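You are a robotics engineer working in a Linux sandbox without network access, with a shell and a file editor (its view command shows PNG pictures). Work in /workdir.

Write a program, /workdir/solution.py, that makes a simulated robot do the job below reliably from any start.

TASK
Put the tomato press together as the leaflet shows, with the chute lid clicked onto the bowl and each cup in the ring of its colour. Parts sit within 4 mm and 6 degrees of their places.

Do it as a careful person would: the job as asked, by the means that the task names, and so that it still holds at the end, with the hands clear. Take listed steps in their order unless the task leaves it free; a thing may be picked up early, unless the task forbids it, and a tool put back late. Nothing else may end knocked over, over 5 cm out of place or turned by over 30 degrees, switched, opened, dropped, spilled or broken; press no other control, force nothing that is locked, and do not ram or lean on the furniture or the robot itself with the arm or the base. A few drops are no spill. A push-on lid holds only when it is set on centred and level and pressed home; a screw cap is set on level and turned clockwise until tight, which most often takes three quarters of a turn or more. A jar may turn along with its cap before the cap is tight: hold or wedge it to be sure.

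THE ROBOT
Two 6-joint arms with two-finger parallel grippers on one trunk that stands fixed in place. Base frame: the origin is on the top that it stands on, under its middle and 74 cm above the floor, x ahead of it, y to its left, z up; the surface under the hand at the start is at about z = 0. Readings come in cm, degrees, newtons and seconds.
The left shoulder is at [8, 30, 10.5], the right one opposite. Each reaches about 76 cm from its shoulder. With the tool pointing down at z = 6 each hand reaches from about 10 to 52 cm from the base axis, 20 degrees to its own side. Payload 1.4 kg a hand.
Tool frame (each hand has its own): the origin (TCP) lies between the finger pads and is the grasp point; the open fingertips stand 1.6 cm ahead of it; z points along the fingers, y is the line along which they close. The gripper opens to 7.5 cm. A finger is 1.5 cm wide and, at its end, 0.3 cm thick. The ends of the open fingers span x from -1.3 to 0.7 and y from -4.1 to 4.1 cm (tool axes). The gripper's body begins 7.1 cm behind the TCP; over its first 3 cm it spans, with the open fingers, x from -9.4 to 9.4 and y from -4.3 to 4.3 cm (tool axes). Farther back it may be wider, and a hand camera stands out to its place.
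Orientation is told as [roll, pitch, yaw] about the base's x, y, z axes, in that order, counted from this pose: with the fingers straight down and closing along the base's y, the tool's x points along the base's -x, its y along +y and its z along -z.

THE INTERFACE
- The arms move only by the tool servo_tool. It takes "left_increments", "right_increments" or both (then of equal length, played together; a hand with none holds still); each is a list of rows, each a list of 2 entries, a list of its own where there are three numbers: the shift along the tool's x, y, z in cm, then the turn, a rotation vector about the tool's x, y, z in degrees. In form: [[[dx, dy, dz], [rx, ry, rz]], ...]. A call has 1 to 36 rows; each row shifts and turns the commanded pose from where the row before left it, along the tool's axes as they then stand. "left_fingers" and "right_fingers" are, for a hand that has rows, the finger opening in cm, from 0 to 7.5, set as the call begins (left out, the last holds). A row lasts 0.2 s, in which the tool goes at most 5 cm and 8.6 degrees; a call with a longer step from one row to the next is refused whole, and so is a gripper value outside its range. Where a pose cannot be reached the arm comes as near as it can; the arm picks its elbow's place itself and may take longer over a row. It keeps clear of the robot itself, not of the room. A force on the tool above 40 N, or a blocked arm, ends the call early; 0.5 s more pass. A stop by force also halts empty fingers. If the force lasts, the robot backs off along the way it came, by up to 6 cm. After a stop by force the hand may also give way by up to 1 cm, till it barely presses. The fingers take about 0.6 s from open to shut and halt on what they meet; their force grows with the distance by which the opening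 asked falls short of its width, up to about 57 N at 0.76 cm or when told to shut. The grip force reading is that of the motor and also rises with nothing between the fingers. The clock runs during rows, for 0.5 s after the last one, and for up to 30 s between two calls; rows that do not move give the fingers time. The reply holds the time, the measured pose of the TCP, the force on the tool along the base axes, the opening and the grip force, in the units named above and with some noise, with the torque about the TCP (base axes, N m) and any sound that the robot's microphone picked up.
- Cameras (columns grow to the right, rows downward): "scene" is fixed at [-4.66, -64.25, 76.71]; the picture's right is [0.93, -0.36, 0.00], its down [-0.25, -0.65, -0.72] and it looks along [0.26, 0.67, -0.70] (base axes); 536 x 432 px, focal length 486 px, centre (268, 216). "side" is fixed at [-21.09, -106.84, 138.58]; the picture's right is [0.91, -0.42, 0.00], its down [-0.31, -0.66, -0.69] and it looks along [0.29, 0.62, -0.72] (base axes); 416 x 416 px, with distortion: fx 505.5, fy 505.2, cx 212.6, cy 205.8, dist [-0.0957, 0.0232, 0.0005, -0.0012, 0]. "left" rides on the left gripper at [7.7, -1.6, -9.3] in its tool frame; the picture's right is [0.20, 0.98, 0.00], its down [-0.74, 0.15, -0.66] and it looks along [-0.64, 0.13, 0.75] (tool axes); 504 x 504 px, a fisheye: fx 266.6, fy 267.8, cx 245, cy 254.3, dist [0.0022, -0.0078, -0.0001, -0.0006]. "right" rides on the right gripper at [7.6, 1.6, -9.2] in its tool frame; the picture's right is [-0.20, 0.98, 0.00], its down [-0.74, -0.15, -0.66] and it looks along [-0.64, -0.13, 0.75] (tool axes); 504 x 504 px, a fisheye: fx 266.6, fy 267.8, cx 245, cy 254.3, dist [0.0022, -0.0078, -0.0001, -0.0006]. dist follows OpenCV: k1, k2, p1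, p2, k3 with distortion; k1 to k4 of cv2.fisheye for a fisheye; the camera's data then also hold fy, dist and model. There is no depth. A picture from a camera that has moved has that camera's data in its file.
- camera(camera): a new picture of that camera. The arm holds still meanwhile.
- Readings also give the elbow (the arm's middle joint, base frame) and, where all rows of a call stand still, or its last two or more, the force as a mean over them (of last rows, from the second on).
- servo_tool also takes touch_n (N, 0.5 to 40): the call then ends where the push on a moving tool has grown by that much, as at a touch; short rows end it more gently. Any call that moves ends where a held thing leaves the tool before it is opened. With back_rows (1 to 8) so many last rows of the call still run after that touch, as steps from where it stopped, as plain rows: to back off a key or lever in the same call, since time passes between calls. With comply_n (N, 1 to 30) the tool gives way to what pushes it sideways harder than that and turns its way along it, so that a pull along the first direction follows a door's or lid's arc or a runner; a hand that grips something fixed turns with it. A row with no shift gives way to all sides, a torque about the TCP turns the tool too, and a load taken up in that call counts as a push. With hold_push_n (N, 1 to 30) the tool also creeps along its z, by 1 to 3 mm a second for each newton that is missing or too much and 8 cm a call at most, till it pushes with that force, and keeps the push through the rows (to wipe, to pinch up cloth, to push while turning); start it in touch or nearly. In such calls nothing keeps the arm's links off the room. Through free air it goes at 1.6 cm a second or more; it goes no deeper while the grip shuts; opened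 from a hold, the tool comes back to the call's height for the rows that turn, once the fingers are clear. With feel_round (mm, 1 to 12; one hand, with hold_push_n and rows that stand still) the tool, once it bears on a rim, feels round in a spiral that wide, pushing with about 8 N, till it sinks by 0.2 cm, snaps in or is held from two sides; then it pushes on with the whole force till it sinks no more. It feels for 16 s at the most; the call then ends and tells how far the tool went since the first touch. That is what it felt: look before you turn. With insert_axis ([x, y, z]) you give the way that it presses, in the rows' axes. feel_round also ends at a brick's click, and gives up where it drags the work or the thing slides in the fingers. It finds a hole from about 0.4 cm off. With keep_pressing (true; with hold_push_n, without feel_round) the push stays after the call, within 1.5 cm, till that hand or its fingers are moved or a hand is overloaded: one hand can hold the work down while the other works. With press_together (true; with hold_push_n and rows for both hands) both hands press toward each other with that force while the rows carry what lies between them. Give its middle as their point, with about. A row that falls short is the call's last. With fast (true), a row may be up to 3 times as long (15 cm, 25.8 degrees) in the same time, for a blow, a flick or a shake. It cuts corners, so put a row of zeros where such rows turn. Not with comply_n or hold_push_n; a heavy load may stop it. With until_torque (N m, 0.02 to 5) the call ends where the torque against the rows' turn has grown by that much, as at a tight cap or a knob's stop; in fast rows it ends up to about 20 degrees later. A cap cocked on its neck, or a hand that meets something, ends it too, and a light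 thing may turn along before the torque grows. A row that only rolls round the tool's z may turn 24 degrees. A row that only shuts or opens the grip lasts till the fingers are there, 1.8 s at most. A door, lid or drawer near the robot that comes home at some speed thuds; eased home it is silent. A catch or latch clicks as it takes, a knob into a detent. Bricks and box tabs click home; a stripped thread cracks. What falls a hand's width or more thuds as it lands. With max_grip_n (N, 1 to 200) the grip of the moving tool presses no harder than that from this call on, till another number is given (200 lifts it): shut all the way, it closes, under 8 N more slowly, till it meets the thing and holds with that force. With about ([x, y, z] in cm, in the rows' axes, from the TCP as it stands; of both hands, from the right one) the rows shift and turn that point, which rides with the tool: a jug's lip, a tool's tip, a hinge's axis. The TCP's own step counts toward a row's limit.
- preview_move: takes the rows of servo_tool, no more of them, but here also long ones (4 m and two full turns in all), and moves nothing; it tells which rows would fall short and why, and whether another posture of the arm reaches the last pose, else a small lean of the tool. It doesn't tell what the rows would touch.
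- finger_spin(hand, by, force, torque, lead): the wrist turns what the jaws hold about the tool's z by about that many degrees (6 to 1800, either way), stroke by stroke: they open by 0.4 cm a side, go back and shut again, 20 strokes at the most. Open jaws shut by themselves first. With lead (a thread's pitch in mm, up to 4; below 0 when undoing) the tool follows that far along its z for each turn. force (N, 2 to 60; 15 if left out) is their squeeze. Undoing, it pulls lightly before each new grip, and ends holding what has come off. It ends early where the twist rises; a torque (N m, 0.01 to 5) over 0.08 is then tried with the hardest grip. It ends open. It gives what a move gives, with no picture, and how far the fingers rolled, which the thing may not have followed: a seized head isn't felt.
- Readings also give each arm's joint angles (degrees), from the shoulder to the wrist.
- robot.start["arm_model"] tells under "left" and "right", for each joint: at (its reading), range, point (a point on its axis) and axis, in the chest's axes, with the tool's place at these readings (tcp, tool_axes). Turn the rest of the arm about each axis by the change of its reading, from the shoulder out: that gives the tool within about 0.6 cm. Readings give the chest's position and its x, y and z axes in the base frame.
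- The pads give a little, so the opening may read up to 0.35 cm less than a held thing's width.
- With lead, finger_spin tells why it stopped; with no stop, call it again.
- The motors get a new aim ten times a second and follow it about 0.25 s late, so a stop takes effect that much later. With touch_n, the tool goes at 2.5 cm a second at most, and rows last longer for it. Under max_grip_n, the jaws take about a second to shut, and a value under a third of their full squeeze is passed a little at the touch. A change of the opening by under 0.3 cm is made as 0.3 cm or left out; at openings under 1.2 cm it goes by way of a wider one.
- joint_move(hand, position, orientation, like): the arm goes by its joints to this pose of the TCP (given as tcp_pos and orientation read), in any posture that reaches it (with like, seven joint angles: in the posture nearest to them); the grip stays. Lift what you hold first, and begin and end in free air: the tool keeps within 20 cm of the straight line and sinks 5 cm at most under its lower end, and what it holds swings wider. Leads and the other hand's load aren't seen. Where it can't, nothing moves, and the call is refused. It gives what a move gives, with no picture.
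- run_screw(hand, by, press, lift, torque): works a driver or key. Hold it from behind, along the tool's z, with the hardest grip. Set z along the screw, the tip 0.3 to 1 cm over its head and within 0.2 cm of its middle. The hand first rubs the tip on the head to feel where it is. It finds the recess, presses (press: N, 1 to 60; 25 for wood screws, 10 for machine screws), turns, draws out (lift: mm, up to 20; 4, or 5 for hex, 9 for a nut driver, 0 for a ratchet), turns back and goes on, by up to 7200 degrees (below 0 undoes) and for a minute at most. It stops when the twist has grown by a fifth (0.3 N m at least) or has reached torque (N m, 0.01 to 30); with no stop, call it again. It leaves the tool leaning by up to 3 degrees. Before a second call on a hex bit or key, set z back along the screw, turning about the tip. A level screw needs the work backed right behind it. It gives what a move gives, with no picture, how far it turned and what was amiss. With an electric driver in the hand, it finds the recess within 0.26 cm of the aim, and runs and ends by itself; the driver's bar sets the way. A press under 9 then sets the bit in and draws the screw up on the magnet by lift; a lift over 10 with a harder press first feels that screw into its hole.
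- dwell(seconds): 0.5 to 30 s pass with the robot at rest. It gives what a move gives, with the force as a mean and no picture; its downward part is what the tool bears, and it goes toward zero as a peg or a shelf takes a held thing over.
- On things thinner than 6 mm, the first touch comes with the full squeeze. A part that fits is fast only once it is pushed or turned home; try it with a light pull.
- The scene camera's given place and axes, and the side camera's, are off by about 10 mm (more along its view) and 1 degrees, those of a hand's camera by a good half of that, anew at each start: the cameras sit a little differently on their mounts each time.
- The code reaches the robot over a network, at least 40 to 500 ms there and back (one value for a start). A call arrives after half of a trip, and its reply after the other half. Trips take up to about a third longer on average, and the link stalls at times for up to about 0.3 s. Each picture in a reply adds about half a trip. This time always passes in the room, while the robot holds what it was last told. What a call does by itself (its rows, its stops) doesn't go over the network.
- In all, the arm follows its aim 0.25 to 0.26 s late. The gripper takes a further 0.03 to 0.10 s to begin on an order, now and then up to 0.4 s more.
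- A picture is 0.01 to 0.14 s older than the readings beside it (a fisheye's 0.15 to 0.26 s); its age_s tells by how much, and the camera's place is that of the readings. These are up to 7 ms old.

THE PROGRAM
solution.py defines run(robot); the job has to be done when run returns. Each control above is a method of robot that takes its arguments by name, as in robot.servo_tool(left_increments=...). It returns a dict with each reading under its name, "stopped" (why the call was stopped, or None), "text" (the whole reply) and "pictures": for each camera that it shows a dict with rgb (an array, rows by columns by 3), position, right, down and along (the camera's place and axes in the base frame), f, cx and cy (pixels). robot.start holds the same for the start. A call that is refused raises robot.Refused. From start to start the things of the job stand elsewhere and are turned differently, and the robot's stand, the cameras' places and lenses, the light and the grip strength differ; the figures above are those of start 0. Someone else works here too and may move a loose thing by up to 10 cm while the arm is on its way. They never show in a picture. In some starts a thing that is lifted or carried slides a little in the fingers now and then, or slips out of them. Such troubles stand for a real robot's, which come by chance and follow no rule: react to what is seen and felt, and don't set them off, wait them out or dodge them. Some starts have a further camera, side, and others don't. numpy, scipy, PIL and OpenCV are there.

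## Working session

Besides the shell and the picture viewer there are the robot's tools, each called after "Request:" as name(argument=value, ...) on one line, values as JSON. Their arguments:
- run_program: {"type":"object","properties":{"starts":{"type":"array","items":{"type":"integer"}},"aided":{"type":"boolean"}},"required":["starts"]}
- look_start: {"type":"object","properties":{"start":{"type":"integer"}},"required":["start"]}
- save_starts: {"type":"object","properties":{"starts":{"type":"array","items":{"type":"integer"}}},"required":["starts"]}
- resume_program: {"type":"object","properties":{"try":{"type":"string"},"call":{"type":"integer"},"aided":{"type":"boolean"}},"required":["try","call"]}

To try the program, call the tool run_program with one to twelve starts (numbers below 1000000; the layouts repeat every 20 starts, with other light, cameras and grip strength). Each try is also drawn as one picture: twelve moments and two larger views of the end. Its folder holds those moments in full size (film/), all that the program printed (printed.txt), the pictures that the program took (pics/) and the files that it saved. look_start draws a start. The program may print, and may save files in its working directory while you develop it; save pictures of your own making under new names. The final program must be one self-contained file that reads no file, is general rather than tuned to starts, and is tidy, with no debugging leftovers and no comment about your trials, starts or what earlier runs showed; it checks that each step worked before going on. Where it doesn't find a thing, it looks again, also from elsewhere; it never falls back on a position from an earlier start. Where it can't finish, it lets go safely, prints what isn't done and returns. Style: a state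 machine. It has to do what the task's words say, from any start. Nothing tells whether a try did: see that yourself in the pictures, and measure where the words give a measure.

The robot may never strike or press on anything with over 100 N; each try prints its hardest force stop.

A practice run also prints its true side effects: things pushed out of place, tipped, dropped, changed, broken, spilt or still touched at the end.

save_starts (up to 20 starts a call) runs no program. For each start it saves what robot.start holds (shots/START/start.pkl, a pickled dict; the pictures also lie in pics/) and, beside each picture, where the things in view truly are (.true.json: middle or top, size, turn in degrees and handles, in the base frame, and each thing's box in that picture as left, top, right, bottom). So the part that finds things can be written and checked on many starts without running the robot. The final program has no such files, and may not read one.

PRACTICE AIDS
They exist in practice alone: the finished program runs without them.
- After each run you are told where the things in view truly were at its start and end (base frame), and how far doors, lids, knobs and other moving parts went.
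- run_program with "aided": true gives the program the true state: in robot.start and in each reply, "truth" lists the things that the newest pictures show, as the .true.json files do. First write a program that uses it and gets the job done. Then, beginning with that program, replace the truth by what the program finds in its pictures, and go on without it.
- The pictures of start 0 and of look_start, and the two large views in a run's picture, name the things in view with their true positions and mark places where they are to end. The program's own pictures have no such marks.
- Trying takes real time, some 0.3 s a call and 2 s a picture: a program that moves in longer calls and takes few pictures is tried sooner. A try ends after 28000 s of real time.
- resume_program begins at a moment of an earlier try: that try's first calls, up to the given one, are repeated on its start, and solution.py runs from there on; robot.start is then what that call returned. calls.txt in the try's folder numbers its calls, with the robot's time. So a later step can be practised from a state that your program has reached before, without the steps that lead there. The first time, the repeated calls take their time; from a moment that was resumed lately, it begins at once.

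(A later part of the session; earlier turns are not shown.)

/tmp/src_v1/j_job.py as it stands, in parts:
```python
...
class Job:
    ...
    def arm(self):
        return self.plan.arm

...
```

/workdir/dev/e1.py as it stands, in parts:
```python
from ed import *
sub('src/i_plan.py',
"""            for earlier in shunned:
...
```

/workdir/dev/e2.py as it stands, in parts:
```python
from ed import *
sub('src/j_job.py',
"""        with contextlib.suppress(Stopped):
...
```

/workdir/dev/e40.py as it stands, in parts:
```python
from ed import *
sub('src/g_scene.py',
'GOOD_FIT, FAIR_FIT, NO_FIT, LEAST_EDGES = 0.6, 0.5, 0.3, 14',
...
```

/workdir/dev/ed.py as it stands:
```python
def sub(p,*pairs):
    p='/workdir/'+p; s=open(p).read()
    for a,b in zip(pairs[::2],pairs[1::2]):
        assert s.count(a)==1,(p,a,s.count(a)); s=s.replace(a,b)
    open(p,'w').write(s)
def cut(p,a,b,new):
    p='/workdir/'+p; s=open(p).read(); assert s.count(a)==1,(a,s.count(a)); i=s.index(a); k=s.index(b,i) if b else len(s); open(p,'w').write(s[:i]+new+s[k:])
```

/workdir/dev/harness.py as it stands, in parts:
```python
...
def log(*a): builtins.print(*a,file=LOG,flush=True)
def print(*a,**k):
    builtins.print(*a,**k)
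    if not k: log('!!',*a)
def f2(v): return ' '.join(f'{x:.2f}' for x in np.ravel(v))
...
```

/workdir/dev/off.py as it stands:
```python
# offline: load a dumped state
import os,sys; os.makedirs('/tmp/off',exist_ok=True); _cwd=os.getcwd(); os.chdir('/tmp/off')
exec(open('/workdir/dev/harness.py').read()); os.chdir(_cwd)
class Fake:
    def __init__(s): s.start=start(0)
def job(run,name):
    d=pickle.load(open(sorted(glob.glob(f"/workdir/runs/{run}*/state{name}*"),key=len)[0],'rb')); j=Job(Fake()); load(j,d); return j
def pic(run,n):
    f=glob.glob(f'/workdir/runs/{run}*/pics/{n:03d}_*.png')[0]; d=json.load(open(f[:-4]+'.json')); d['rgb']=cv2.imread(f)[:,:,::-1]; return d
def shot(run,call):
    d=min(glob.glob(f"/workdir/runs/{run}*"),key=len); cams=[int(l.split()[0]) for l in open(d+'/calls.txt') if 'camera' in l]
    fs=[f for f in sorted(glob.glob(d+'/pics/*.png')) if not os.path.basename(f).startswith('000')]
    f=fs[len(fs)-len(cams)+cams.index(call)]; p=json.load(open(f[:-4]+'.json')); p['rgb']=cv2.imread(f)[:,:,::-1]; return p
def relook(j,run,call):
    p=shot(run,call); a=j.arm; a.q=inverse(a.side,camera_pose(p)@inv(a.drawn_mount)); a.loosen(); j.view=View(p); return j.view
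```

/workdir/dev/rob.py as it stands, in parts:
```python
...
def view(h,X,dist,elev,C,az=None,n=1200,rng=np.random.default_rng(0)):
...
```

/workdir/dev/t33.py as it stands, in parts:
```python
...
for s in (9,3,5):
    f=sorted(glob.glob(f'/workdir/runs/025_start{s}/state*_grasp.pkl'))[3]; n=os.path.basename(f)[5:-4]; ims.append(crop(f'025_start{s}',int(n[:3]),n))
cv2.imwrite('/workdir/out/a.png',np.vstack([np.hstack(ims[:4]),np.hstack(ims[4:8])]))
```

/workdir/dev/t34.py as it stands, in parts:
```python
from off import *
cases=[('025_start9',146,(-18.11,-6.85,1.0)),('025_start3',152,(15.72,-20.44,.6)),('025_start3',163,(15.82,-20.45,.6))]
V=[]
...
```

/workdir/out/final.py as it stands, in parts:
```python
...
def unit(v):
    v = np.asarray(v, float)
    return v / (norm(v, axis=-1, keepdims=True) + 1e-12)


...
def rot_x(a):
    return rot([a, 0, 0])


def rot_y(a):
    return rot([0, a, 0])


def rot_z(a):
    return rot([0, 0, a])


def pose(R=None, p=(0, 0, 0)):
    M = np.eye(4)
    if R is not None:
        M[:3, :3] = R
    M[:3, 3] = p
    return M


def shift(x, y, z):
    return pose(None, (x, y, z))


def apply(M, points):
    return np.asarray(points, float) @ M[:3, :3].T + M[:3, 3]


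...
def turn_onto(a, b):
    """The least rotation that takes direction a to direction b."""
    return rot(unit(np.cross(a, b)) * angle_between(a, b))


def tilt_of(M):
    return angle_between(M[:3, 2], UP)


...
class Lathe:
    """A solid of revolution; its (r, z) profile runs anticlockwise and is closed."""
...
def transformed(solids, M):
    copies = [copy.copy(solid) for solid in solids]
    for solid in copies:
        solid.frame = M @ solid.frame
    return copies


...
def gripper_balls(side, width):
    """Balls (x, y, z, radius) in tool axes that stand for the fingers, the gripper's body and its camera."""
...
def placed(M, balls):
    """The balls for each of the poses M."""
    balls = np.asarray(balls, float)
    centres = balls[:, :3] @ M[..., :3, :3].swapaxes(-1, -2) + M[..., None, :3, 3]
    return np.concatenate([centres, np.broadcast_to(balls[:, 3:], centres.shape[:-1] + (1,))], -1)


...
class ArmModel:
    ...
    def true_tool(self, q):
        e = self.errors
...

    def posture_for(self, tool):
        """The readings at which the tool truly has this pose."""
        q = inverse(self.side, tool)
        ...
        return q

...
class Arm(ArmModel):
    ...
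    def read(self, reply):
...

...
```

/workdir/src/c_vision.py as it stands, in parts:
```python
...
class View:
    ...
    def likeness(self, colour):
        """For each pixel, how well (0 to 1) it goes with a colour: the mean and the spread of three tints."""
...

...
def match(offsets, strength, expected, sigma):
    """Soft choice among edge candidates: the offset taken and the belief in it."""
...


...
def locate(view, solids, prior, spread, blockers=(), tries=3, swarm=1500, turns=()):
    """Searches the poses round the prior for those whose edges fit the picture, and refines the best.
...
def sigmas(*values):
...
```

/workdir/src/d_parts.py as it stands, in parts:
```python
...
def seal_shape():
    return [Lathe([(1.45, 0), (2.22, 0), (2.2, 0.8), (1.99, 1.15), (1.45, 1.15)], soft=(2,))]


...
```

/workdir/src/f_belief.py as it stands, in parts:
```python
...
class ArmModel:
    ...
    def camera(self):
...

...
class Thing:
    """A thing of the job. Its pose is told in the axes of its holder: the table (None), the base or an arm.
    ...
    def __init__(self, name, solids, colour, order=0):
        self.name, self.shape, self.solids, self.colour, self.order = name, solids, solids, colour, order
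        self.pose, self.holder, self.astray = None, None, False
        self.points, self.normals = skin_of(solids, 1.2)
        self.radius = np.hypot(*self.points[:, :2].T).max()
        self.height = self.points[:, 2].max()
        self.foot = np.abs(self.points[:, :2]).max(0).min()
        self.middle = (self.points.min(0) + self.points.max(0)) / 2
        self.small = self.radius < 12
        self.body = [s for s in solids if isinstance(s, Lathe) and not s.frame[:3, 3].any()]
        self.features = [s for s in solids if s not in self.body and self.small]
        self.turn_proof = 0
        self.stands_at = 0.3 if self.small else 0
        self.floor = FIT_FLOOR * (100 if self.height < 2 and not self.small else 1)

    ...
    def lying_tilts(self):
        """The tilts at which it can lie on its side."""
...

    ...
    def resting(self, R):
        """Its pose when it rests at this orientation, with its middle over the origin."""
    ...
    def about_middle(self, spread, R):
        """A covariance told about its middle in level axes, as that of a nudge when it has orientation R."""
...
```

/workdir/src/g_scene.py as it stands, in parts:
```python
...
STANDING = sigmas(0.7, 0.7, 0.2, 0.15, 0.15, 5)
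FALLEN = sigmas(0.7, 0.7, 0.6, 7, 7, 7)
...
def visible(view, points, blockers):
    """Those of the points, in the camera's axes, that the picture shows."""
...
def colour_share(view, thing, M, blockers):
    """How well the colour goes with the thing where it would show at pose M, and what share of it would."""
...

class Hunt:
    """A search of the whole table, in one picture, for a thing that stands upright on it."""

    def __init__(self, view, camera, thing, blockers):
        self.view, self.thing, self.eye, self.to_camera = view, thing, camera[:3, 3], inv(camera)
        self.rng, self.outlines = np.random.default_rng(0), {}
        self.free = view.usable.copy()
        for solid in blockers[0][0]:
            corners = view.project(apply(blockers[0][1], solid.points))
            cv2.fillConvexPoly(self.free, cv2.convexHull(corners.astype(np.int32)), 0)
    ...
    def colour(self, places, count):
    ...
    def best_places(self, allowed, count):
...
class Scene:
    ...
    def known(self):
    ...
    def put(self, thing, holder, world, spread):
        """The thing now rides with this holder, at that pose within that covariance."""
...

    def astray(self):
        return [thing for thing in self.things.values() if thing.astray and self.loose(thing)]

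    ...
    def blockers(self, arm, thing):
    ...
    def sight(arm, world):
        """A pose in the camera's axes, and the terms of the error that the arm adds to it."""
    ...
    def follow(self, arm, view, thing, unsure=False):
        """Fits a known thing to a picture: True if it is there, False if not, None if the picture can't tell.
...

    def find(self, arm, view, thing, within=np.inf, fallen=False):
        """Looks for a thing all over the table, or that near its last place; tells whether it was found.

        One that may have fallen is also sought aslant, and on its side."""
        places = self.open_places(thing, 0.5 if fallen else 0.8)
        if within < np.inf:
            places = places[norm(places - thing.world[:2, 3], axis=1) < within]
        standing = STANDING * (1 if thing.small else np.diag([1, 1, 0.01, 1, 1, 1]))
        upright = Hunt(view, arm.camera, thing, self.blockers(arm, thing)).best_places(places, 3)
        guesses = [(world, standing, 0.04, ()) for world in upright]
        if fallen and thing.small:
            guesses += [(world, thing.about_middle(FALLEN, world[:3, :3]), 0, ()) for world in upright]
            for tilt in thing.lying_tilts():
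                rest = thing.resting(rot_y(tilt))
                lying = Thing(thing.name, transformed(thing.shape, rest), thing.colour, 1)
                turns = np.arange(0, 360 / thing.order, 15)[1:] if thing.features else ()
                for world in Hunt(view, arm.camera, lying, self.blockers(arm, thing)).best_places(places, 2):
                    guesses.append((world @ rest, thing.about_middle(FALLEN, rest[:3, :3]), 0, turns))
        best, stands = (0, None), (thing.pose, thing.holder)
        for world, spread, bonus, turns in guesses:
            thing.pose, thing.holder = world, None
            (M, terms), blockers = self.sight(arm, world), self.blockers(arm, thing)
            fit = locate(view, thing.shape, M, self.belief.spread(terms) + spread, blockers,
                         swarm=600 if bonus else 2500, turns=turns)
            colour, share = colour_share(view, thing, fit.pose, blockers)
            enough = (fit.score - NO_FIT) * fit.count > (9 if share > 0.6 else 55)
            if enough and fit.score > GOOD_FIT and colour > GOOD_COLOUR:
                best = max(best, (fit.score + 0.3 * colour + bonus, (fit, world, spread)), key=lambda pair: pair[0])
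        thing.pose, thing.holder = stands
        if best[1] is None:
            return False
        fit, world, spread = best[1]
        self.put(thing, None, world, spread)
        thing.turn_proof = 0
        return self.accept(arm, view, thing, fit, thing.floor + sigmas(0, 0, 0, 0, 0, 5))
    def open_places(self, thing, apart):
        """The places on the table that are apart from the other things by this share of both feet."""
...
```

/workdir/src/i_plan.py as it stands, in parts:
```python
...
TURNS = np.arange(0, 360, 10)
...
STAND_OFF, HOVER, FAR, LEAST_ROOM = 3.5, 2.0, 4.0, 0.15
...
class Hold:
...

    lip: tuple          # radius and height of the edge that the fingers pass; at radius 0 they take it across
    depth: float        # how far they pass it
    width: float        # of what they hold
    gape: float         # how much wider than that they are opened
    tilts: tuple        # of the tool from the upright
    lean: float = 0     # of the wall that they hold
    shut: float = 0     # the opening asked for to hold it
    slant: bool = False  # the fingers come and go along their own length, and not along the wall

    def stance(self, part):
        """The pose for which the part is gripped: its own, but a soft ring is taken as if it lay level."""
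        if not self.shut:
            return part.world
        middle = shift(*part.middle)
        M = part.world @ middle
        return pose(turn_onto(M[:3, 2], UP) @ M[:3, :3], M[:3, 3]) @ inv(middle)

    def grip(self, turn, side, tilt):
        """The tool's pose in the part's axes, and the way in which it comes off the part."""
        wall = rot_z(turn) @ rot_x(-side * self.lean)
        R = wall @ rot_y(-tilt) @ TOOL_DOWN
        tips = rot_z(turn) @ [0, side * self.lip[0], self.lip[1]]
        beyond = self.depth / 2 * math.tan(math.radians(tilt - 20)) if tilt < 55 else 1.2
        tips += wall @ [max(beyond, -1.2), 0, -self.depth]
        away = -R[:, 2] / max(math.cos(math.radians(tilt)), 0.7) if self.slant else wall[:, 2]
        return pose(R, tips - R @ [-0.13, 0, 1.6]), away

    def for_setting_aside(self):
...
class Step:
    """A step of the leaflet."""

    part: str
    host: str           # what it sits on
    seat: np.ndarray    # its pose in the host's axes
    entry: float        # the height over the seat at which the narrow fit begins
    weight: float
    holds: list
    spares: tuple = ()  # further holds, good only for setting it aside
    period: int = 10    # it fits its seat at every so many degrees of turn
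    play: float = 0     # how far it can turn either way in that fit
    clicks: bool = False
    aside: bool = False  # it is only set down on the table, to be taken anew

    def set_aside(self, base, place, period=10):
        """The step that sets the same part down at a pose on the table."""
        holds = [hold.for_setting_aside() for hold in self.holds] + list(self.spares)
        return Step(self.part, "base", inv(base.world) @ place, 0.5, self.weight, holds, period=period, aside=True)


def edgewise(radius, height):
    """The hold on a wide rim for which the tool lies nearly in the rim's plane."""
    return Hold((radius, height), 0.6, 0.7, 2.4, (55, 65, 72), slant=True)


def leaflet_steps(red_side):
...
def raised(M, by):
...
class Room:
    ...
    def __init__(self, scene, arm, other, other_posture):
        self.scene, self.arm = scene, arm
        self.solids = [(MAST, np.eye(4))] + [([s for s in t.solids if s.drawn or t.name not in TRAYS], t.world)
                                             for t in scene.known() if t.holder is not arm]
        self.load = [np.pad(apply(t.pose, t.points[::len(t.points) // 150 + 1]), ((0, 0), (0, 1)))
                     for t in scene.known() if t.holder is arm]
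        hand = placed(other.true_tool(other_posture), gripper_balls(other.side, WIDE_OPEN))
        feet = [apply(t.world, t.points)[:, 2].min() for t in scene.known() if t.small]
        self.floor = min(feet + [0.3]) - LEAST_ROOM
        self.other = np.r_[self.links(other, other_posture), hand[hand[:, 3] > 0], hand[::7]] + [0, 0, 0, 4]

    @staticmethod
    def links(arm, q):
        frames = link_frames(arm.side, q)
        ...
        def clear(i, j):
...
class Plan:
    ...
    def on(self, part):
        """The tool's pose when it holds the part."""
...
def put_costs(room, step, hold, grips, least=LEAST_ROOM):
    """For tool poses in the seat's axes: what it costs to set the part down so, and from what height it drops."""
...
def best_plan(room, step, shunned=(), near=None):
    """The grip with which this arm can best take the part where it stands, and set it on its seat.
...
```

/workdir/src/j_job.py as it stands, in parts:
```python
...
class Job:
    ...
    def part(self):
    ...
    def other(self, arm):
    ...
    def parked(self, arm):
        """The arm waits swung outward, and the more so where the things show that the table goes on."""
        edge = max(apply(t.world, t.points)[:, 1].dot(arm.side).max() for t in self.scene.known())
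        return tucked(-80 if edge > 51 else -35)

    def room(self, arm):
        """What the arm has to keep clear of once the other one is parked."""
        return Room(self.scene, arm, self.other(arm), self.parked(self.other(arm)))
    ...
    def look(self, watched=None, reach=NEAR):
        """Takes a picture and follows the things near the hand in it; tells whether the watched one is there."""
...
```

```bash
cd /workdir; cat src/e_kin.py; grep -n "def turn_onto" -A8 src/a_geom.py; grep -n "def tilt_of" -A4 src/a_geom.py; sed -n 1,62p src/c_vision.py | grep -n -E "def |class |^[A-Z]"
```

```text
# ---------------------------------------------------------------- arm kinematics, for arrays of postures

SIDES = {"left": 1, "right": -1}
LOW = np.array([-110.0, -33, 26, -85, 12, -116])
HIGH = np.array([125.0, 100, 142, 86, 168, 116])
JOINT_AXES = (2, 1, 1, 1, 0, 2)
JOINT_ZEROS = np.array([0, 0, 90, 90, 90, 0])
UPPER_ARM, FOREARM, WRIST = 26.4, (24.5, 0, 6), 7.4
WRIST_TO_TOOL = pose(TOOL_DOWN, (-4.4, 0, -16.63))
HAND_MIDDLE = (-4.4, 0, -11)


def spin(axis, degrees):
    """Poses that turn about the x, y or z axis by these angles."""
    a = np.radians(degrees)
    M = np.broadcast_to(np.eye(4), np.shape(a) + (4, 4)).copy()
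    i, j = (axis + 1) % 3, (axis + 2) % 3
    M[..., i, i] = M[..., j, j] = np.cos(a)
    M[..., j, i], M[..., i, j] = np.sin(a), -np.sin(a)
    return M


def joint_signs(side):
    return np.array([-side, 1, 1, 1, side, side])


def link_frames(side, q):
    """The frame after each of the six joints, and last that of the tool."""
    links = ((6, 30 * side, 10.5), (2, 0, 0), (0, 0, UPPER_ARM), FOREARM, (0, 0, -WRIST), (0, 0, 0))
    angles, M, frames = (np.asarray(q, float) - JOINT_ZEROS) * joint_signs(side), np.eye(4), []
    for k, link in enumerate(links):
        M = M @ shift(*link) @ spin(JOINT_AXES[k], angles[..., k])
        frames.append(M)
    return frames + [M @ WRIST_TO_TOOL]


def forward(side, q):
    return link_frames(side, q)[-1]


def inverse(side, M):
    """Joint angles for these tool poses; the elbow is stretched out where they lie too far."""
    M = M @ inv(WRIST_TO_TOOL)
    x, y, z = np.moveaxis(M[..., :3, 3] - [6, 30 * side, 10.5], -1, 0)
    swing = np.arctan2(y, x)
    R = spin(2, -np.degrees(swing)) @ M
    pitch, roll = np.arctan2(R[..., 0, 2], R[..., 2, 2]), np.arctan2(R[..., 1, 0], R[..., 1, 1])
    lean = np.arcsin(np.clip(-R[..., 1, 2], -1, 1))
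    r, z = np.hypot(x, y) - 2 + WRIST * np.sin(pitch), z + WRIST * np.cos(pitch)
    length, crook = math.hypot(FOREARM[0], FOREARM[2]), math.atan2(FOREARM[2], FOREARM[0])
    bend = np.arccos(np.clip((r * r + z * z - UPPER_ARM ** 2 - length ** 2) / (2 * UPPER_ARM * length), -1, 1))
    shoulder = np.arctan2(r, z) - np.arctan2(length * np.sin(bend), UPPER_ARM + length * np.cos(bend))
    elbow = bend + crook - np.pi / 2
    angles = np.stack([swing, shoulder, elbow, pitch - shoulder - elbow, lean, roll], -1)
    return np.degrees(angles) * joint_signs(side) + JOINT_ZEROS


def leeway(q):
    """Degrees to the nearest joint limit."""
    return np.minimum(q - LOW, HIGH - q).min(-1)


def jacobian(side, q):
    """The tool's nudge for a degree of each joint."""
    *frames, tool = link_frames(side, q)
    return np.array([carried(F, tool)[:, 3 + k] for F, k in zip(frames, JOINT_AXES)]).T * joint_signs(side)


def weight_pull(side, q, point=HAND_MIDDLE):
    """The lever by which a weight at this point of the tool turns each joint."""
    *frames, tool = link_frames(side, q)
    weight_at = (tool @ np.r_[point, 1])[..., :3]
    return np.stack([(np.cross(weight_at - F[..., :3, 3], -UP) * F[..., :3, k]).sum(-1)
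                     for F, k in zip(frames, JOINT_AXES)], -1) * joint_signs(side)


def gripper_balls(side, width):
    """Balls (x, y, z, radius) in tool axes that stand for the fingers, the gripper's body and its camera."""
    levels = np.array([[(x, width / 2 + y, z) for x in np.linspace(*xs, 3) for y in ys] for xs, ys, z in FINGER])
    finger = np.concatenate([np.linspace(levels[0], levels[1], 4)[:-1], np.linspace(levels[1], levels[2], 4),
                             [levels[2] + [0, 0.2, -1.5]]]).reshape(-1, 3)
    fingers = np.c_[np.r_[finger, finger * [1, -1, 1]], np.zeros(2 * len(finger))]
    body = [(x, y, -8.2, 1.7) for x in (-7.7, -4.4, -1.2) for y in (-3, 0, 3)]
    body += [(-9.1, y, z, 0.4) for y in (-4, -2, 0, 2, 4) for z in (-6.9, -9.7)]
    motor = [(-4.4, 0, z, 3.5) for z in (-11.5, -15)]
    camera = [(7.7, -1.6 * side, -9.6, 2.3), (5, -side, -11, 1.6), (2, -side / 2, -12, 1.6)]
    return np.r_[fingers, body, motor, camera]


LINK_BALLS = {1: [(0, 0, z, 4.2) for z in (0, 7, 14, 21, 26.4)],
              2: [(x, 0, 6, 4.2) for x in (5, 11.5, 18, 24.5)],
              4: [(0, 0, 0, 4.4), (0, 0, 4, 4.4)]}


def placed(M, balls):
    """The balls for each of the poses M."""
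    balls = np.asarray(balls, float)
    centres = balls[:, :3] @ M[..., :3, :3].swapaxes(-1, -2) + M[..., None, :3, 3]
    return np.concatenate([centres, np.broadcast_to(balls[:, 3:], centres.shape[:-1] + (1,))], -1)
75:def turn_onto(a, b):
76-    """The least rotation that takes direction a to direction b."""
77-    return rot(unit(np.cross(a, b)) * angle_between(a, b))
78-
79-
80-def tilt_of(M):
81-    return angle_between(M[:3, 2], UP)
82-
83-
80:def tilt_of(M):
81-    return angle_between(M[:3, 2], UP)
82-
83-
84-def nudge(M, d):
3:BINS = 8
4:BLURS = (4.0, 2.0, 1.0)
5:EDGE_FLOOR = 0.012
6:PIXEL_NOISE = 1.0
7:GRIPPER_PATCH = np.s_[430:480, 200:290]
10:class View:
13:    def __init__(self, picture):
32:    def likeness(self, colour):
37:    def project(self, points):
47:    def index(self, pixels):
51:    def edge_maps(self):
```

```bash
cd /workdir; sed -n 1,66p src/c_vision.py; cat src/a_geom.py | sed -n 1,97p | grep -E "^def |^[A-Z]|^import|^from"
```

```text
# ---------------------------------------------------------------- pictures and model fitting

BINS = 8
BLURS = (4.0, 2.0, 1.0)
EDGE_FLOOR = 0.012
PIXEL_NOISE = 1.0
GRIPPER_PATCH = np.s_[430:480, 200:290]


class View:
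    """A picture of a hand's camera with its fisheye lens, its tints and its edge maps."""

    def __init__(self, picture):
        self.lens = picture
        self.rgb = np.ascontiguousarray(picture["rgb"])
        self.size = np.array(self.rgb.shape[1::-1])
        self.usable = np.zeros(self.rgb.shape[:2], np.uint8)
        self.usable[3:-3, 3:-3] = 1
        y, x = np.indices(self.usable.shape)
        self.usable[np.hypot(x - picture["cx"], y - picture["cy"]) > 274] = 0
        self.smooth = cv2.GaussianBlur(self.rgb.astype(np.float32), (0, 0), 0.8)
        logs = np.log(self.smooth + 25)
        r, g, b = cv2.split(logs)
        features = cv2.merge([(r + g + b) / 3, (r - g) * 0.9, ((r + g) / 2 - b) * 0.9])
        self.gx = cv2.Scharr(features, cv2.CV_32F, 1, 0) / 32
        self.gy = cv2.Scharr(features, cv2.CV_32F, 0, 1) / 32
        self.maps = None
        r, g, b = cv2.split(np.log(self.smooth + 8))
        self.tints = cv2.merge([(r + g + b) / 3, r - g, (r + g) / 2 - b])
        self.tints[..., 1:] -= np.median(self.tints[GRIPPER_PATCH], (0, 1))[1:]

    def likeness(self, colour):
        """For each pixel, how well (0 to 1) it goes with a colour: the mean and the spread of three tints."""
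        off = (((self.tints - np.float32(colour[0])) / np.float32(colour[1])) ** 2).sum(2)
        return self.usable / (1 + (off / 5) ** 2)

    def project(self, points):
        """Pixels of points given in the camera's axes."""
        lens = self.lens
        x, y, z = np.moveaxis(points, -1, 0)
        r = np.sqrt(x * x + y * y) + 1e-9
        t = np.arctan2(r, z)
        k, t2 = [float(v) for v in lens["dist"]], np.minimum(t * t, 2.0)
        s = t * (1 + t2 * (k[0] + t2 * (k[1] + t2 * (k[2] + t2 * k[3])))) / r
        return np.stack([lens["cx"] + lens["f"] * x * s, lens["cy"] + lens["fy"] * y * s], -1) - 0.5

    def index(self, pixels):
        p = np.clip(np.rint(pixels), 0, self.size - 1).astype(int)
        return p[..., 1], p[..., 0]

    def edge_maps(self):
        """For each blur and each direction, how much of an edge lies across it at each pixel."""
        if self.maps is None:
            xx, xy, yy = (self.gx ** 2).sum(2), (self.gx * self.gy).sum(2), (self.gy ** 2).sum(2)
            self.maps = np.zeros((len(BLURS), BINS) + xx.shape, np.float32)
            for k in range(BINS):
                c, s = math.cos(np.pi * k / BINS), math.sin(np.pi * k / BINS)
                across = np.maximum(c * c * xx + 2 * c * s * xy + s * s * yy, 0)
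                e = np.maximum(across - 3 * (xx + yy - across), 0)
                e = e / (e + (1.5 * EDGE_FLOOR) ** 2) * self.usable
                wide = cv2.GaussianBlur(e, (0, 0), 7)
                for level, blur in enumerate(BLURS):
                    self.maps[level, k] = cv2.GaussianBlur(e, (0, 0), blur) - 0.6 * wide
        return self.maps

    def edges_across(self, pixels, normals, width):
import contextlib
import copy
import dataclasses
import functools
import itertools
import math
import cv2
import numpy as np
from numpy.linalg import inv, norm
from scipy.spatial import ConvexHull
from scipy.spatial.distance import cdist
from scipy.spatial.transform import Rotation
UP = np.array([0.0, 0.0, 1.0])
TOOL_DOWN = np.diag([-1.0, 1.0, -1.0])
def unit(v):
def rot(v):
def rotvec(R):
def rot_x(a):
def rot_y(a):
def rot_z(a):
def pose(R=None, p=(0, 0, 0)):
def shift(x, y, z):
def apply(M, points):
def wrap(a):
def heading(v):
def angle_between(a, b):
def turn_onto(a, b):
def tilt_of(M):
def nudge(M, d):
def gap(A, B):
def blend(A, B, s):
```

```bash
cd /workdir/dev; export OMP_NUM_THREADS=1 OPENBLAS_NUM_THREADS=1; cp -r ../src ../out/src_ctx9; cat > e3.py <<'EOF'
from ed import *
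sub('src/d_parts.py',
"[Lathe([(1.45, 0), (2.22, 0), (2.2, 0.8), (1.99, 1.15), (1.45, 1.15)], soft=(2,))]",
"[Lathe([(1.55, 0), (2.22, 0), (2.2, 0.8), (1.99, 1.15), (1.45, 1.15), (1.45, 0.3)], soft=(2, 5))]")
sub('src/c_vision.py',
"""    def index(self, pixels):""",
'''    def rays(self, pixels):
        """About the directions, in the camera's axes, in which these pixels look."""
        angles = (pixels + 0.5 - [self.lens["cx"], self.lens["cy"]]) / [self.lens["f"], self.lens["fy"]]
        t = norm(angles, axis=1, keepdims=True)
        return np.c_[angles * np.sinc(t / np.pi), np.cos(t)]

    def index(self, pixels):''')
sub('src/f_belief.py',
"""        self.small = self.radius < 12
""","""        self.small = self.radius < 12
        self.flat = self.small and self.height < 2
""")
sub('src/g_scene.py',
'''class Hunt:
''','''def tumbled(view, camera, thing):
    """Poses, each with its spread, in which a flat ring may lie at the largest patches of its colour."""
    mask = view.likeness(thing.colour) > 0.4
    patches = cv2.connectedComponents(cv2.dilate(mask.astype(np.uint8), np.ones((9, 9))))[1] * mask
    sizes = np.bincount(patches[mask], minlength=1)
    for label in np.argsort(-sizes)[:min((sizes > 80).sum(), 2)]:
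        rays = view.rays(cv2.convexHull(np.argwhere(patches == label)[:, ::-1])[:, 0]) @ camera[:3, :3].T
        apart = cdist(rays, rays)
        ray = unit(rays[list(np.unravel_index(apart.argmax(), apart.shape))].sum(0))
        far = min(2 * thing.radius / apart.max(), (camera[2, 3] - thing.middle[2]) / max(-ray[2], 0.01))
        spread = sigmas(0.3, 0.3, 0.3, 11, 11, 11) + np.pad(np.outer(ray, ray) * (0.06 * far) ** 2, (0, 3))
        for tilt in range(0, 181, 30):
            for bearing in np.linspace(0, 360, int(10 * math.sin(math.radians(tilt))) + 1, endpoint=False):
                R = rot_z(bearing) @ rot_y(tilt)
                yield pose(R, camera[:3, 3] + far * ray - R @ thing.middle), thing.about_middle(spread, R)


class Hunt:
''')
cut('src/g_scene.py','''        guesses = [(world, standing, 0.04, ()) for world in upright]''','''            colour, share = colour_share(view, thing, fit.pose''',
'''        guesses = [(world, standing, 0.04, ()) for world in upright]
        if fallen and thing.flat:
            guesses += [(world, spread, 0, ()) for world, spread in tumbled(view, arm.camera, thing)]
        elif fallen and thing.small:
            guesses += [(world, thing.about_middle(FALLEN, world[:3, :3]), 0, ()) for world in upright]
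            for tilt in thing.lying_tilts():
                rest = thing.resting(rot_y(tilt))
                lying = Thing(thing.name, transformed(thing.shape, rest), thing.colour, 1)
                turns = np.arange(0, 360 / thing.order, 15)[1:] if thing.features else ()
                for world in Hunt(view, arm.camera, lying, self.blockers(arm, thing)).best_places(places, 2):
                    guesses.append((world @ rest, thing.about_middle(FALLEN, rest[:3, :3]), 0, turns))
        best, stands = (0, None), (thing.pose, thing.holder)
        for world, spread, bonus, turns in guesses:
            thing.pose, thing.holder = world, None
            (M, terms), blockers = self.sight(arm, world), self.blockers(arm, thing)
            fit = locate(view, thing.shape, M, self.belief.spread(terms) + spread, blockers,
                         swarm=600 if bonus or thing.flat else 2500, turns=turns)
''')
EOF
python e3.py; cat > t35.py <<'EOF'
from off import *
# seal finds on all pictures after a drop, against the truth
import sys
def rows(run):
    L=open(f'/workdir/runs/{run}/log.txt').read().split('\n'); on=False; st=None
    for i,l in enumerate(L):
        m=re.match(r'(\w+) #(\d+)',l)
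        if m: st=(m[1],int(m[2]))
        if 'DROPPED' in l: on=True
        m=re.match(r'  look(\d+)#(\d+) (\w)',l)
        if on and m and st[0] in('seek','reach','finish'):
            t=next((x for x in L[i+1:i+4] if 'truth' in x),None)
            if t: p=t.split(); yield st,int(m[2]),m[3],np.array(p[1:4],float),int(p[p.index('tilt')+1])
for s in sys.argv[1:]:
    run=f'025_start{s}'; seen=set()
    for (st,c0),call,a,c,tilt in rows(run):
        key=(st,tuple(c.round(0)))
        if c[2]>5: continue
        j=job(run,f'{c0:03d}_{st}'); j.arm=j.arms['left' if a=='l' else 'right']; relook(j,run,call); t=j.scene.things['seal']
        key+=(tuple(j.arm.q.round(-1)),)
        if key in seen: continue
        seen.add(key)
        for o in j.scene.known():
            if o is not t and o.name in('base','bowl','cage'): j.scene.follow(j.arm,j.view,o)
        W=apply(j.scene.base.world,c); M=apply(inv(j.arm.camera),W); vis=len(visible(j.view,M+np.array([[x,y,0] for x in(-1.5,0,1.5) for y in(-1.5,0,1.5)])-[0,0,1],j.scene.blockers(j.arm,t)))
        FITS.clear(); t0=time.time(); r=j.scene.find(j.arm,j.view,t,fallen=True); dt=time.time()-t0
        e=apply(inv(j.scene.base.world)@t.world,t.middle)-c
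        builtins.print(s,st,call,f'far {norm(M):.0f} vis {vis} true {c} t{tilt}:',r and f'{FITS[-1][2].score:.2f}/{FITS[-1][2].count:.0f} err {f2(e)} t{tilt_of(t.world):.0f}',f'{dt:.1f}s')
EOF
(python t35.py 0 1 2 3 4 > /tmp/a1 2>&1 &  python t35.py 5 6 7 9 10 11 > /tmp/a2 2>&1; wait); cat /tmp/a1 /tmp/a2
```

```text
1 seek 100 far 33 vis 8 true [-12.51  -9.84   1.9 ] t1: 0.72/54 err 0.22 0.43 -0.78 t0 5.3s
1 reach 102 far 16 vis 8 true [-12.51  -9.84   1.9 ] t1: 0.76/105 err 0.19 -0.11 -0.14 t0 5.7s
1 seek 122 far 34 vis 9 true [-13.03  -7.3    1.3 ] t158: 0.86/54 err 0.03 -0.20 -0.00 t159 5.4s
1 reach 124 far 16 vis 6 true [-13.03  -7.3    1.3 ] t158: 0.85/87 err -0.02 -0.11 -0.01 t158 5.6s
1 seek 126 far 33 vis 8 true [-13.03  -7.3    1.3 ] t158: 0.86/54 err -0.00 -0.28 0.08 t159 5.3s
1 reach 128 far 17 vis 6 true [-13.03  -7.3    1.3 ] t158: 0.88/90 err -0.11 -0.16 0.11 t158 5.3s
1 reach 143 far 16 vis 6 true [-13.04  -7.4    1.3 ] t158: 0.82/88 err -0.01 -0.17 0.05 t159 5.2s
1 reach 147 far 16 vis 6 true [-13.04  -7.4    1.3 ] t158: 0.85/91 err -0.06 -0.16 0.10 t158 5.1s
1 seek 153 far 33 vis 8 true [-13.04  -7.4    1.3 ] t158: 0.85/56 err 0.07 -0.34 0.07 t158 5.2s
1 reach 155 far 16 vis 6 true [-13.04  -7.4    1.3 ] t158: 0.85/89 err -0.00 -0.20 0.02 t158 5.2s
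1 seek 179 far 31 vis 6 true [-16.84 -11.55   1.  ] t0: 0.79/68 err 0.04 -0.06 -0.13 t0 4.7s
1 reach 182 far 16 vis 8 true [-16.84 -11.55   1.  ] t0: 0.85/98 err -0.14 -0.16 -0.26 t0 4.6s
1 reach 202 far 17 vis 8 true [-16.79 -12.25   1.  ] t0: 0.85/95 err -0.13 -0.09 -0.31 t0 4.7s
2 seek 88 far 35 vis 7 true [-17.99  -5.05   1.  ] t0: 0.86/54 err 0.24 0.11 -0.33 t0 4.9s
2 reach 90 far 15 vis 7 true [-17.99  -5.05   1.  ] t0: 0.86/108 err 0.29 -0.08 -0.25 t0 5.0s
2 seek 110 far 36 vis 9 true [-16.32  -4.16   1.4 ] t11: 0.84/53 err 0.29 0.29 -0.37 t15 5.0s
2 reach 112 far 15 vis 8 true [-16.32  -4.16   1.4 ] t11: 0.86/104 err 0.02 -0.03 -0.10 t11 5.0s
2 seek 130 far 36 vis 8 true [-15.7   -3.91   1.5 ] t14: 0.86/52 err 0.31 0.11 -0.45 t13 5.0s
2 reach 132 far 15 vis 9 true [-15.7   -3.91   1.5 ] t14: 0.87/106 err 0.00 -0.18 -0.12 t14 4.9s
2 reach 151 far 16 vis 7 true [-32.61   8.     1.  ] t0: 0.88/106 err -0.08 -0.43 -0.14 t0 4.9s
3 seek 126 far 36 vis 9 true [ 11.77 -13.85   0.6 ] t180: 0.94/50 err 0.41 0.25 -0.42 t179 5.0s
3 reach 128 far 17 vis 4 true [ 11.77 -13.85   0.6 ] t180: False 4.6s
3 seek 130 far 36 vis 9 true [ 11.77 -13.85   0.6 ] t180: 0.93/50 err 0.54 0.38 -0.58 t178 4.9s
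3 seek 150 far 38 vis 9 true [ 15.72 -20.44   0.6 ] t180: 0.95/49 err 0.57 0.23 -0.51 t179 4.9s
3 reach 152 far 17 vis 9 true [ 15.72 -20.44   0.6 ] t180: 0.90/104 err 0.20 0.09 -0.00 t180 5.1s
3 reach 163 far 17 vis 9 true [ 15.82 -20.45   0.6 ] t180: 0.90/105 err 0.14 0.10 -0.01 t180 5.1s
3 reach 185 far 17 vis 9 true [ 16.04 -20.26   0.6 ] t180: 0.91/103 err 0.10 0.01 0.09 t179 5.2s
3 reach 275 far 17 vis 9 true [ 16.54 -20.2    0.6 ] t180: 0.88/104 err 0.11 0.04 0.02 t180 5.4s
4 seek 109 far 36 vis 8 true [-11.99  -2.58   1.9 ] t2: 0.79/48 err 0.08 0.56 -0.85 t0 4.9s
4 reach 111 far 15 vis 8 true [-11.99  -2.58   1.9 ] t2: 0.80/108 err 0.13 -0.08 -0.20 t0 5.1s
4 seek 129 far 36 vis 6 true [-16.91  -3.01   1.  ] t0: 0.89/55 err -0.03 0.07 -0.26 t0 4.6s
4 reach 132 far 16 vis 9 true [-16.91  -3.01   1.  ] t0: 0.92/118 err -0.06 -0.17 -0.17 t0 4.8s
4 reach 150 far 16 vis 7 true [-31.75   4.61   1.  ] t0: 0.89/113 err -0.13 -0.29 -0.13 t0 4.8s
4 seek 168 far 35 vis 6 true [-27.89  -7.93   1.  ] t0: 0.84/58 err -0.14 -0.15 -0.24 t0 4.9s
4 reach 171 far 16 vis 8 true [-27.89  -7.93   1.  ] t0: 0.88/112 err -0.10 -0.31 -0.16 t0 5.0s
5 seek 116 far 48 vis 5 true [15.75  2.92  1.7 ] t140: 0.73/23 err 0.54 0.54 -0.59 t143 5.1s
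5 seek 118 far 48 vis 6 true [15.75  2.92  1.7 ] t140: False 5.0s
5 seek 120 far 48 vis 7 true [15.75  2.92  1.7 ] t140: 0.72/28 err 1.09 0.99 -1.00 t83 5.5s
5 seek 122 far 50 vis 0 true [15.75  2.92  1.7 ] t140: False 0.1s
5 seek 124 far 48 vis 0 true [15.75  2.92  1.7 ] t140: False 0.1s
5 seek 126 far 42 vis 5 true [15.75  2.92  1.7 ] t140: False 5.0s
5 seek 128 far 41 vis 9 true [15.75  2.92  1.7 ] t140: 0.79/47 err 0.31 0.33 -0.52 t136 5.5s
5 reach 130 far 16 vis 9 true [15.75  2.92  1.7 ] t140: 0.84/115 err -0.09 0.04 0.02 t139 5.7s
5 seek 144 far 48 vis 6 true [15.67  3.12  1.6 ] t144: 0.70/25 err -0.66 -0.30 0.75 t154 4.9s
5 seek 146 far 48 vis 6 true [15.67  3.12  1.6 ] t144: False 4.6s
5 reach 150 far 16 vis 8 true [15.67  3.12  1.6 ] t144: 0.83/75 err -0.08 0.11 -0.04 t144 5.0s
5 seek 152 far 46 vis 9 true [15.67  3.12  1.6 ] t144: 0.72/26 err -0.97 1.37 -1.02 t36 4.7s
5 seek 154 far 46 vis 8 true [15.67  3.12  1.6 ] t144: 0.67/28 err -0.50 0.39 -0.16 t137 4.7s
5 seek 156 far 48 vis 8 true [15.67  3.12  1.6 ] t144: 0.70/26 err -1.40 2.46 -1.89 t45 4.7s
5 seek 158 far 50 vis 0 true [15.67  3.12  1.6 ] t144: False 0.1s
5 reach 171 far 16 vis 7 true [15.67  3.12  1.6 ] t144: 0.72/76 err -0.13 0.12 -0.06 t144 5.0s
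5 seek 196 far 46 vis 8 true [15.67  3.12  1.6 ] t144: 0.69/28 err -0.76 0.73 -0.50 t135 5.1s
5 seek 204 far 40 vis 9 true [15.67  3.12  1.6 ] t144: 0.72/31 err -0.71 0.59 -0.79 t34 5.0s
7 seek 98 far 36 vis 6 true [-25.77  -4.61   1.  ] t0: 0.83/54 err -0.12 -0.04 -0.26 t0 4.9s
7 reach 100 far 17 vis 9 true [-25.77  -4.61   1.  ] t0: 0.88/102 err -0.05 -0.09 -0.18 t0 4.9s
7 reach 113 far 17 vis 9 true [-26.05  -4.19   1.  ] t0: 0.86/106 err -0.13 -0.23 -0.16 t0 4.9s
7 seek 131 far 36 vis 6 true [-26.16  -4.38   1.  ] t0: 0.83/54 err -0.10 0.03 -0.24 t0 4.7s
7 reach 133 far 17 vis 9 true [-26.16  -4.38   1.  ] t0: 0.87/106 err -0.14 -0.14 -0.17 t0 4.8s
7 seek 151 far 36 vis 6 true [-23.75  -4.35   1.  ] t0: 0.82/54 err -0.00 -0.06 -0.14 t0 4.9s
7 reach 153 far 17 vis 9 true [-23.75  -4.35   1.  ] t0: 0.87/104 err 0.10 -0.08 -0.20 t0 4.9s
9 seek 93 far 33 vis 6 true [-16.79  -6.54   1.  ] t0: 0.80/61 err 0.07 0.01 -0.21 t0 4.7s
9 reach 95 far 16 vis 8 true [-16.79  -6.54   1.  ] t0: 0.83/108 err 0.22 -0.14 -0.16 t0 4.9s
9 reach 106 far 16 vis 9 true [-16.77  -6.24   1.  ] t0: 0.83/110 err 0.19 -0.08 -0.15 t0 5.0s
9 seek 124 far 36 vis 9 true [-16.36  -0.35   1.7 ] t175: 0.89/48 err -0.01 0.14 -0.40 t174 5.0s
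9 reach 126 far 16 vis 6 true [-16.36  -0.35   1.7 ] t175: 0.74/73 err 0.02 -0.13 -0.12 t176 5.0s
9 seek 144 far 33 vis 7 true [-18.11  -6.85   1.  ] t180: 0.92/61 err 0.01 -0.08 -0.19 t178 5.0s
9 reach 146 far 16 vis 9 true [-18.11  -6.85   1.  ] t180: 0.86/107 err 0.13 -0.18 -0.15 t180 5.0s
10 seek 97 far 34 vis 9 true [-15.52 -14.14   1.6 ] t17: 0.80/51 err 0.17 -0.20 0.03 t17 4.8s
10 reach 99 far 14 vis 8 true [-15.52 -14.14   1.6 ] t17: 0.86/106 err 0.16 -0.21 0.02 t17 4.8s
10 seek 117 far 33 vis 9 true [-15.24 -14.47   1.7 ] t19: 0.77/50 err 0.12 -0.10 -0.05 t19 4.7s
10 reach 119 far 14 vis 9 true [-15.24 -14.47   1.7 ] t19: 0.86/103 err 0.14 -0.16 -0.01 t19 4.9s
10 seek 138 far 36 vis 0 true [-7.39 -4.09  1.9 ] t180: False 0.1s
10 seek 140 far 36 vis 0 true [-7.39 -4.09  1.9 ] t180: False 0.1s
10 seek 142 far 38 vis 0 true [-7.39 -4.09  1.9 ] t180: False 0.1s
10 seek 144 far 38 vis 0 true [-7.39 -4.09  1.9 ] t180: False 0.1s
10 seek 146 far 34 vis 0 true [-7.39 -4.09  1.9 ] t180: False 4.3s
10 seek 148 far 31 vis 1 true [-7.39 -4.09  1.9 ] t180: False 4.1s
10 seek 150 far 34 vis 1 true [-7.39 -4.09  1.9 ] t180: False 3.9s
11 seek 90 far 35 vis 7 true [-9.27 -4.78  1.9 ] t0: 0.82/39 err 0.25 0.56 -0.88 t0 4.7s
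```

```bash
cd /workdir/dev; export OMP_NUM_THREADS=1 OPENBLAS_NUM_THREADS=1; cat > e4.py <<'EOF'
from ed import *
cut('src/g_scene.py','''    def find(self, arm, view, thing''','''        best, stands = (0, None), (thing.pose''',
'''    def guesses(self, arm, view, thing, within, fallen):
        """Poses that a thing may have, each with its spread, its head start, and the turns to be tried as well."""
        if thing.flat and (fallen or thing.pose is not None):
            return [(world, spread, 0, ()) for world, spread in tumbled(view, arm.camera, thing)]
        places = self.open_places(thing, 0.5 if fallen else 0.8)
        if within < np.inf:
            places = places[norm(places - thing.world[:2, 3], axis=1) < within]
        standing = STANDING * (1 if thing.small else np.diag([1, 1, 0.01, 1, 1, 1]))
        upright = Hunt(view, arm.camera, thing, self.blockers(arm, thing)).best_places(places, 3)
        guesses = [(world, standing, 0.04, ()) for world in upright]
        if fallen and thing.small:
            guesses += [(world, thing.about_middle(FALLEN, world[:3, :3]), 0, ()) for world in upright]
            for tilt in thing.lying_tilts():
                rest = thing.resting(rot_y(tilt))
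                lying = Thing(thing.name, transformed(thing.shape, rest), thing.colour, 1)
                turns = np.arange(0, 360 / thing.order, 15)[1:] if thing.features else ()
                for world in Hunt(view, arm.camera, lying, self.blockers(arm, thing)).best_places(places, 2):
                    guesses.append((world @ rest, thing.about_middle(FALLEN, rest[:3, :3]), 0, turns))
        return guesses

    def find(self, arm, view, thing, within=np.inf, fallen=False):
        """Looks for a thing all over the table, or that near its last place; tells whether it was found.

        One that may have fallen is also sought aslant, and on its side."""
''')
sub('src/g_scene.py',"        for world, spread, bonus, turns in guesses:\n","        for world, spread, bonus, turns in self.guesses(arm, view, thing, within, fallen):\n",
"(9 if share > 0.6 else 55)","(9 if share > 0.6 or thing.flat and fallen else 55)")
cut('src/i_plan.py','''    slant: bool = False''','''    def grip(self''',
'''    slant: bool = False  # the fingers come and go along their own length, and not along the wall
    upturned: bool = False  # they come from the part's foot

    def stance(self, part):
        """The pose for which the part is gripped: its own, but a soft ring that leans is taken as if it lay level."""
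        middle = shift(*part.middle)
        M = part.world @ middle
        if not self.shut or abs(M[2, 2]) < 0.5:
            return part.world
        return pose(turn_onto(M[:3, 2], UP * np.sign(M[2, 2])) @ M[:3, :3], M[:3, 3]) @ inv(middle)

''')
sub('src/i_plan.py',
"""        return pose(R, tips - R @ [-0.13, 0, 1.6]), away
""","""        axes = pose(rot_x(180), (0, 0, self.lip[1])) if self.upturned else np.eye(4)
        return axes @ pose(R, tips - R @ [-0.13, 0, 1.6]), axes[:3, :3] @ away
""",
"""to be taken anew

""","""to be taken anew
    offered: bool = False  # it isn't even set down, but held out to the other hand

""",
"""period=period, aside=True)
""",'''period=period, aside=True)

    def offer(self, base, place):
        """The step that takes the same part as it lies on its head, and holds it out at a pose in the air."""
        step = self.set_aside(base, place)
        holds = [dataclasses.replace(hold, upturned=True) for hold in step.holds]
        return dataclasses.replace(step, holds=holds, offered=True)
''',
"""        hand = placed(other.true_tool(other_posture), gripper_balls(other.side, WIDE_OPEN))
        feet = [apply(t.world, t.points)[:, 2].min() for t in scene.known() if t.small]
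        self.floor = min(feet + [0.3]) - LEAST_ROOM
        self.other = np.r_[self.links(other, other_posture), hand[hand[:, 3] > 0], hand[::7]] + [0, 0, 0, 4]
""","""        feet = [apply(t.world, t.points)[:, 2].min() for t in scene.known() if t.small]
        self.floor = min(feet + [0.3]) - LEAST_ROOM
        berth, sparse = (0.7, 1) if scene.carries(other) else (4, 7)
        hand = placed(other.true_tool(other_posture), gripper_balls(other.side, other.width))
        self.other = np.r_[self.links(other, other_posture), hand[hand[:, 3] > 0], hand[::sparse]] + [0, 0, 0, berth]
""")
sub('src/g_scene.py',
"""    def astray(self):
""","""    def carries(self, arm):
        return any(thing.holder is arm for thing in self.known())

    def astray(self):
""")
sub('src/j_job.py',
'''where the things show that the table goes on."""
''','''where the things show that the table goes on.

        One that holds a part out waits where it is."""
        if self.scene.carries(arm):
            return arm.q
''')
EOF
python e4.py; cat > t36.py <<'EOF'
from off import *
j=job('025_start3','150_choose'); sc=j.scene; t=j.part; step=j.step; L,R=j.arms['left'],j.arms['right']
sc.base.pose=shift(1,-18,0)@sc.base.pose
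for o in sc.known():
    if o.holder is None and o is not sc.base and o is not t: o.pose=shift(0,-18,0)@o.pose
for x in (26,32,38,44):
  for z in (24,30,36):
    for yaw in (-25,0,25):
        place=pose(rot_z(yaw)@rot_x(90),(x,0,z)); s=step.offer(sc.base,place); t.holder=None; t.pose=shift(20,30,.3); out=[]
        for hold,tilt in ((s.holds[0],15),(s.holds[0],30),(s.holds[1],15)):
            grips=np.array([hold.grip(turn,1,tilt)[0] for turn in TURNS]); put,_=put_costs(j.room(L),s,hold,grips); k=put.argmin()
            if not np.isfinite(put[k]): out.append('-'); continue
            q0=L.q; L.q=L.posture_for(raised(place,2.5)@grips[k]); L.width=4.0; t.holder=L; t.pose=inv(grips[k])
            p=best_plan(j.room(R),step); out.append(f'{put[k]:.1f}/{p.cost:.1f}' if p else f'{put[k]:.1f}/-')
            if p and tilt==15 and hold.shut: out[-1]+=f' {L.q.round()} {R.posture_for(p.on(t)).round()} perp {abs(L.world[:3,1]@p.on(t)[:3,1]):.1f}'
            L.q=q0; t.holder=None; t.pose=shift(20,30,.3)
        builtins.print(x,z,yaw,' | '.join(out))
EOF
time python t36.py
```

```text
26 24 -25 3.3/- | 1.7/- | 3.7/-
26 24 0 - | - | -
26 24 25 - | - | -
26 30 -25 3.2/- | 1.6/- | 3.3/-
26 30 0 2.7/- | 4.1/- | 3.2/-
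26 30 25 - | 3.5/14.3 | -
26 36 -25 3.2/- | 1.6/- | 3.3/-
26 36 0 1.5/13.4 [ 32. -23. 126. -38.  38.  31.] [ 30. -27. 115.  18.  48. 110.] perp 0.3 | 3.0/11.7 | 1.4/13.4
26 36 25 - | 2.8/- | -
32 24 -25 4.7/- | 1.7/- | 4.6/-
32 24 0 3.2/- | 2.8/- | 4.2/-
32 24 25 - | 4.1/- | -
32 30 -25 4.5/- | 1.7/- | 4.6/-
32 30 0 1.7/- | 1.5/- | 1.7/-
32 30 25 2.6/- | 2.3/- | 2.1/-
32 36 -25 4.7/- | 1.7/- | 4.8/-
32 36 0 1.2/- | 1.3/- | 1.2/-
32 36 25 1.2/- | 1.6/- | 1.0/-
38 24 -25 4.7/- | 1.7/- | 4.7/-
38 24 0 1.7/- | 1.7/- | 1.6/-
38 24 25 3.6/- | 2.7/- | 2.8/-
38 30 -25 - | 1.7/- | -
38 30 0 1.3/- | 1.2/- | 1.3/-
38 30 25 1.3/- | 1.4/- | 1.2/-
38 36 -25 - | 1.8/- | -
38 36 0 1.2/- | 1.0/- | 1.3/-
38 36 25 0.7/- | 0.9/- | 0.7/-
44 24 -25 - | 1.8/- | -
44 24 0 1.4/- | 1.2/- | 1.5/-
44 24 25 1.3/- | 1.5/- | 1.0/-
44 30 -25 - | 1.9/- | -
44 30 0 1.4/- | 1.0/- | 1.4/-
44 30 25 0.7/- | 1.0/- | 0.8/-
44 36 -25 - | 2.0/10.2 | -
44 36 0 1.4/12.5 [ 18.  12.  93. -33.  32.  68.] [ 17.   9.  83.  17.  35. 105.] perp 0.3 | 1.0/- | 1.4/11.9
44 36 25 0.6/- | 0.6/- | 0.6/-
real	0m19.372s
user	0m19.206s
sys	0m0.156s
```

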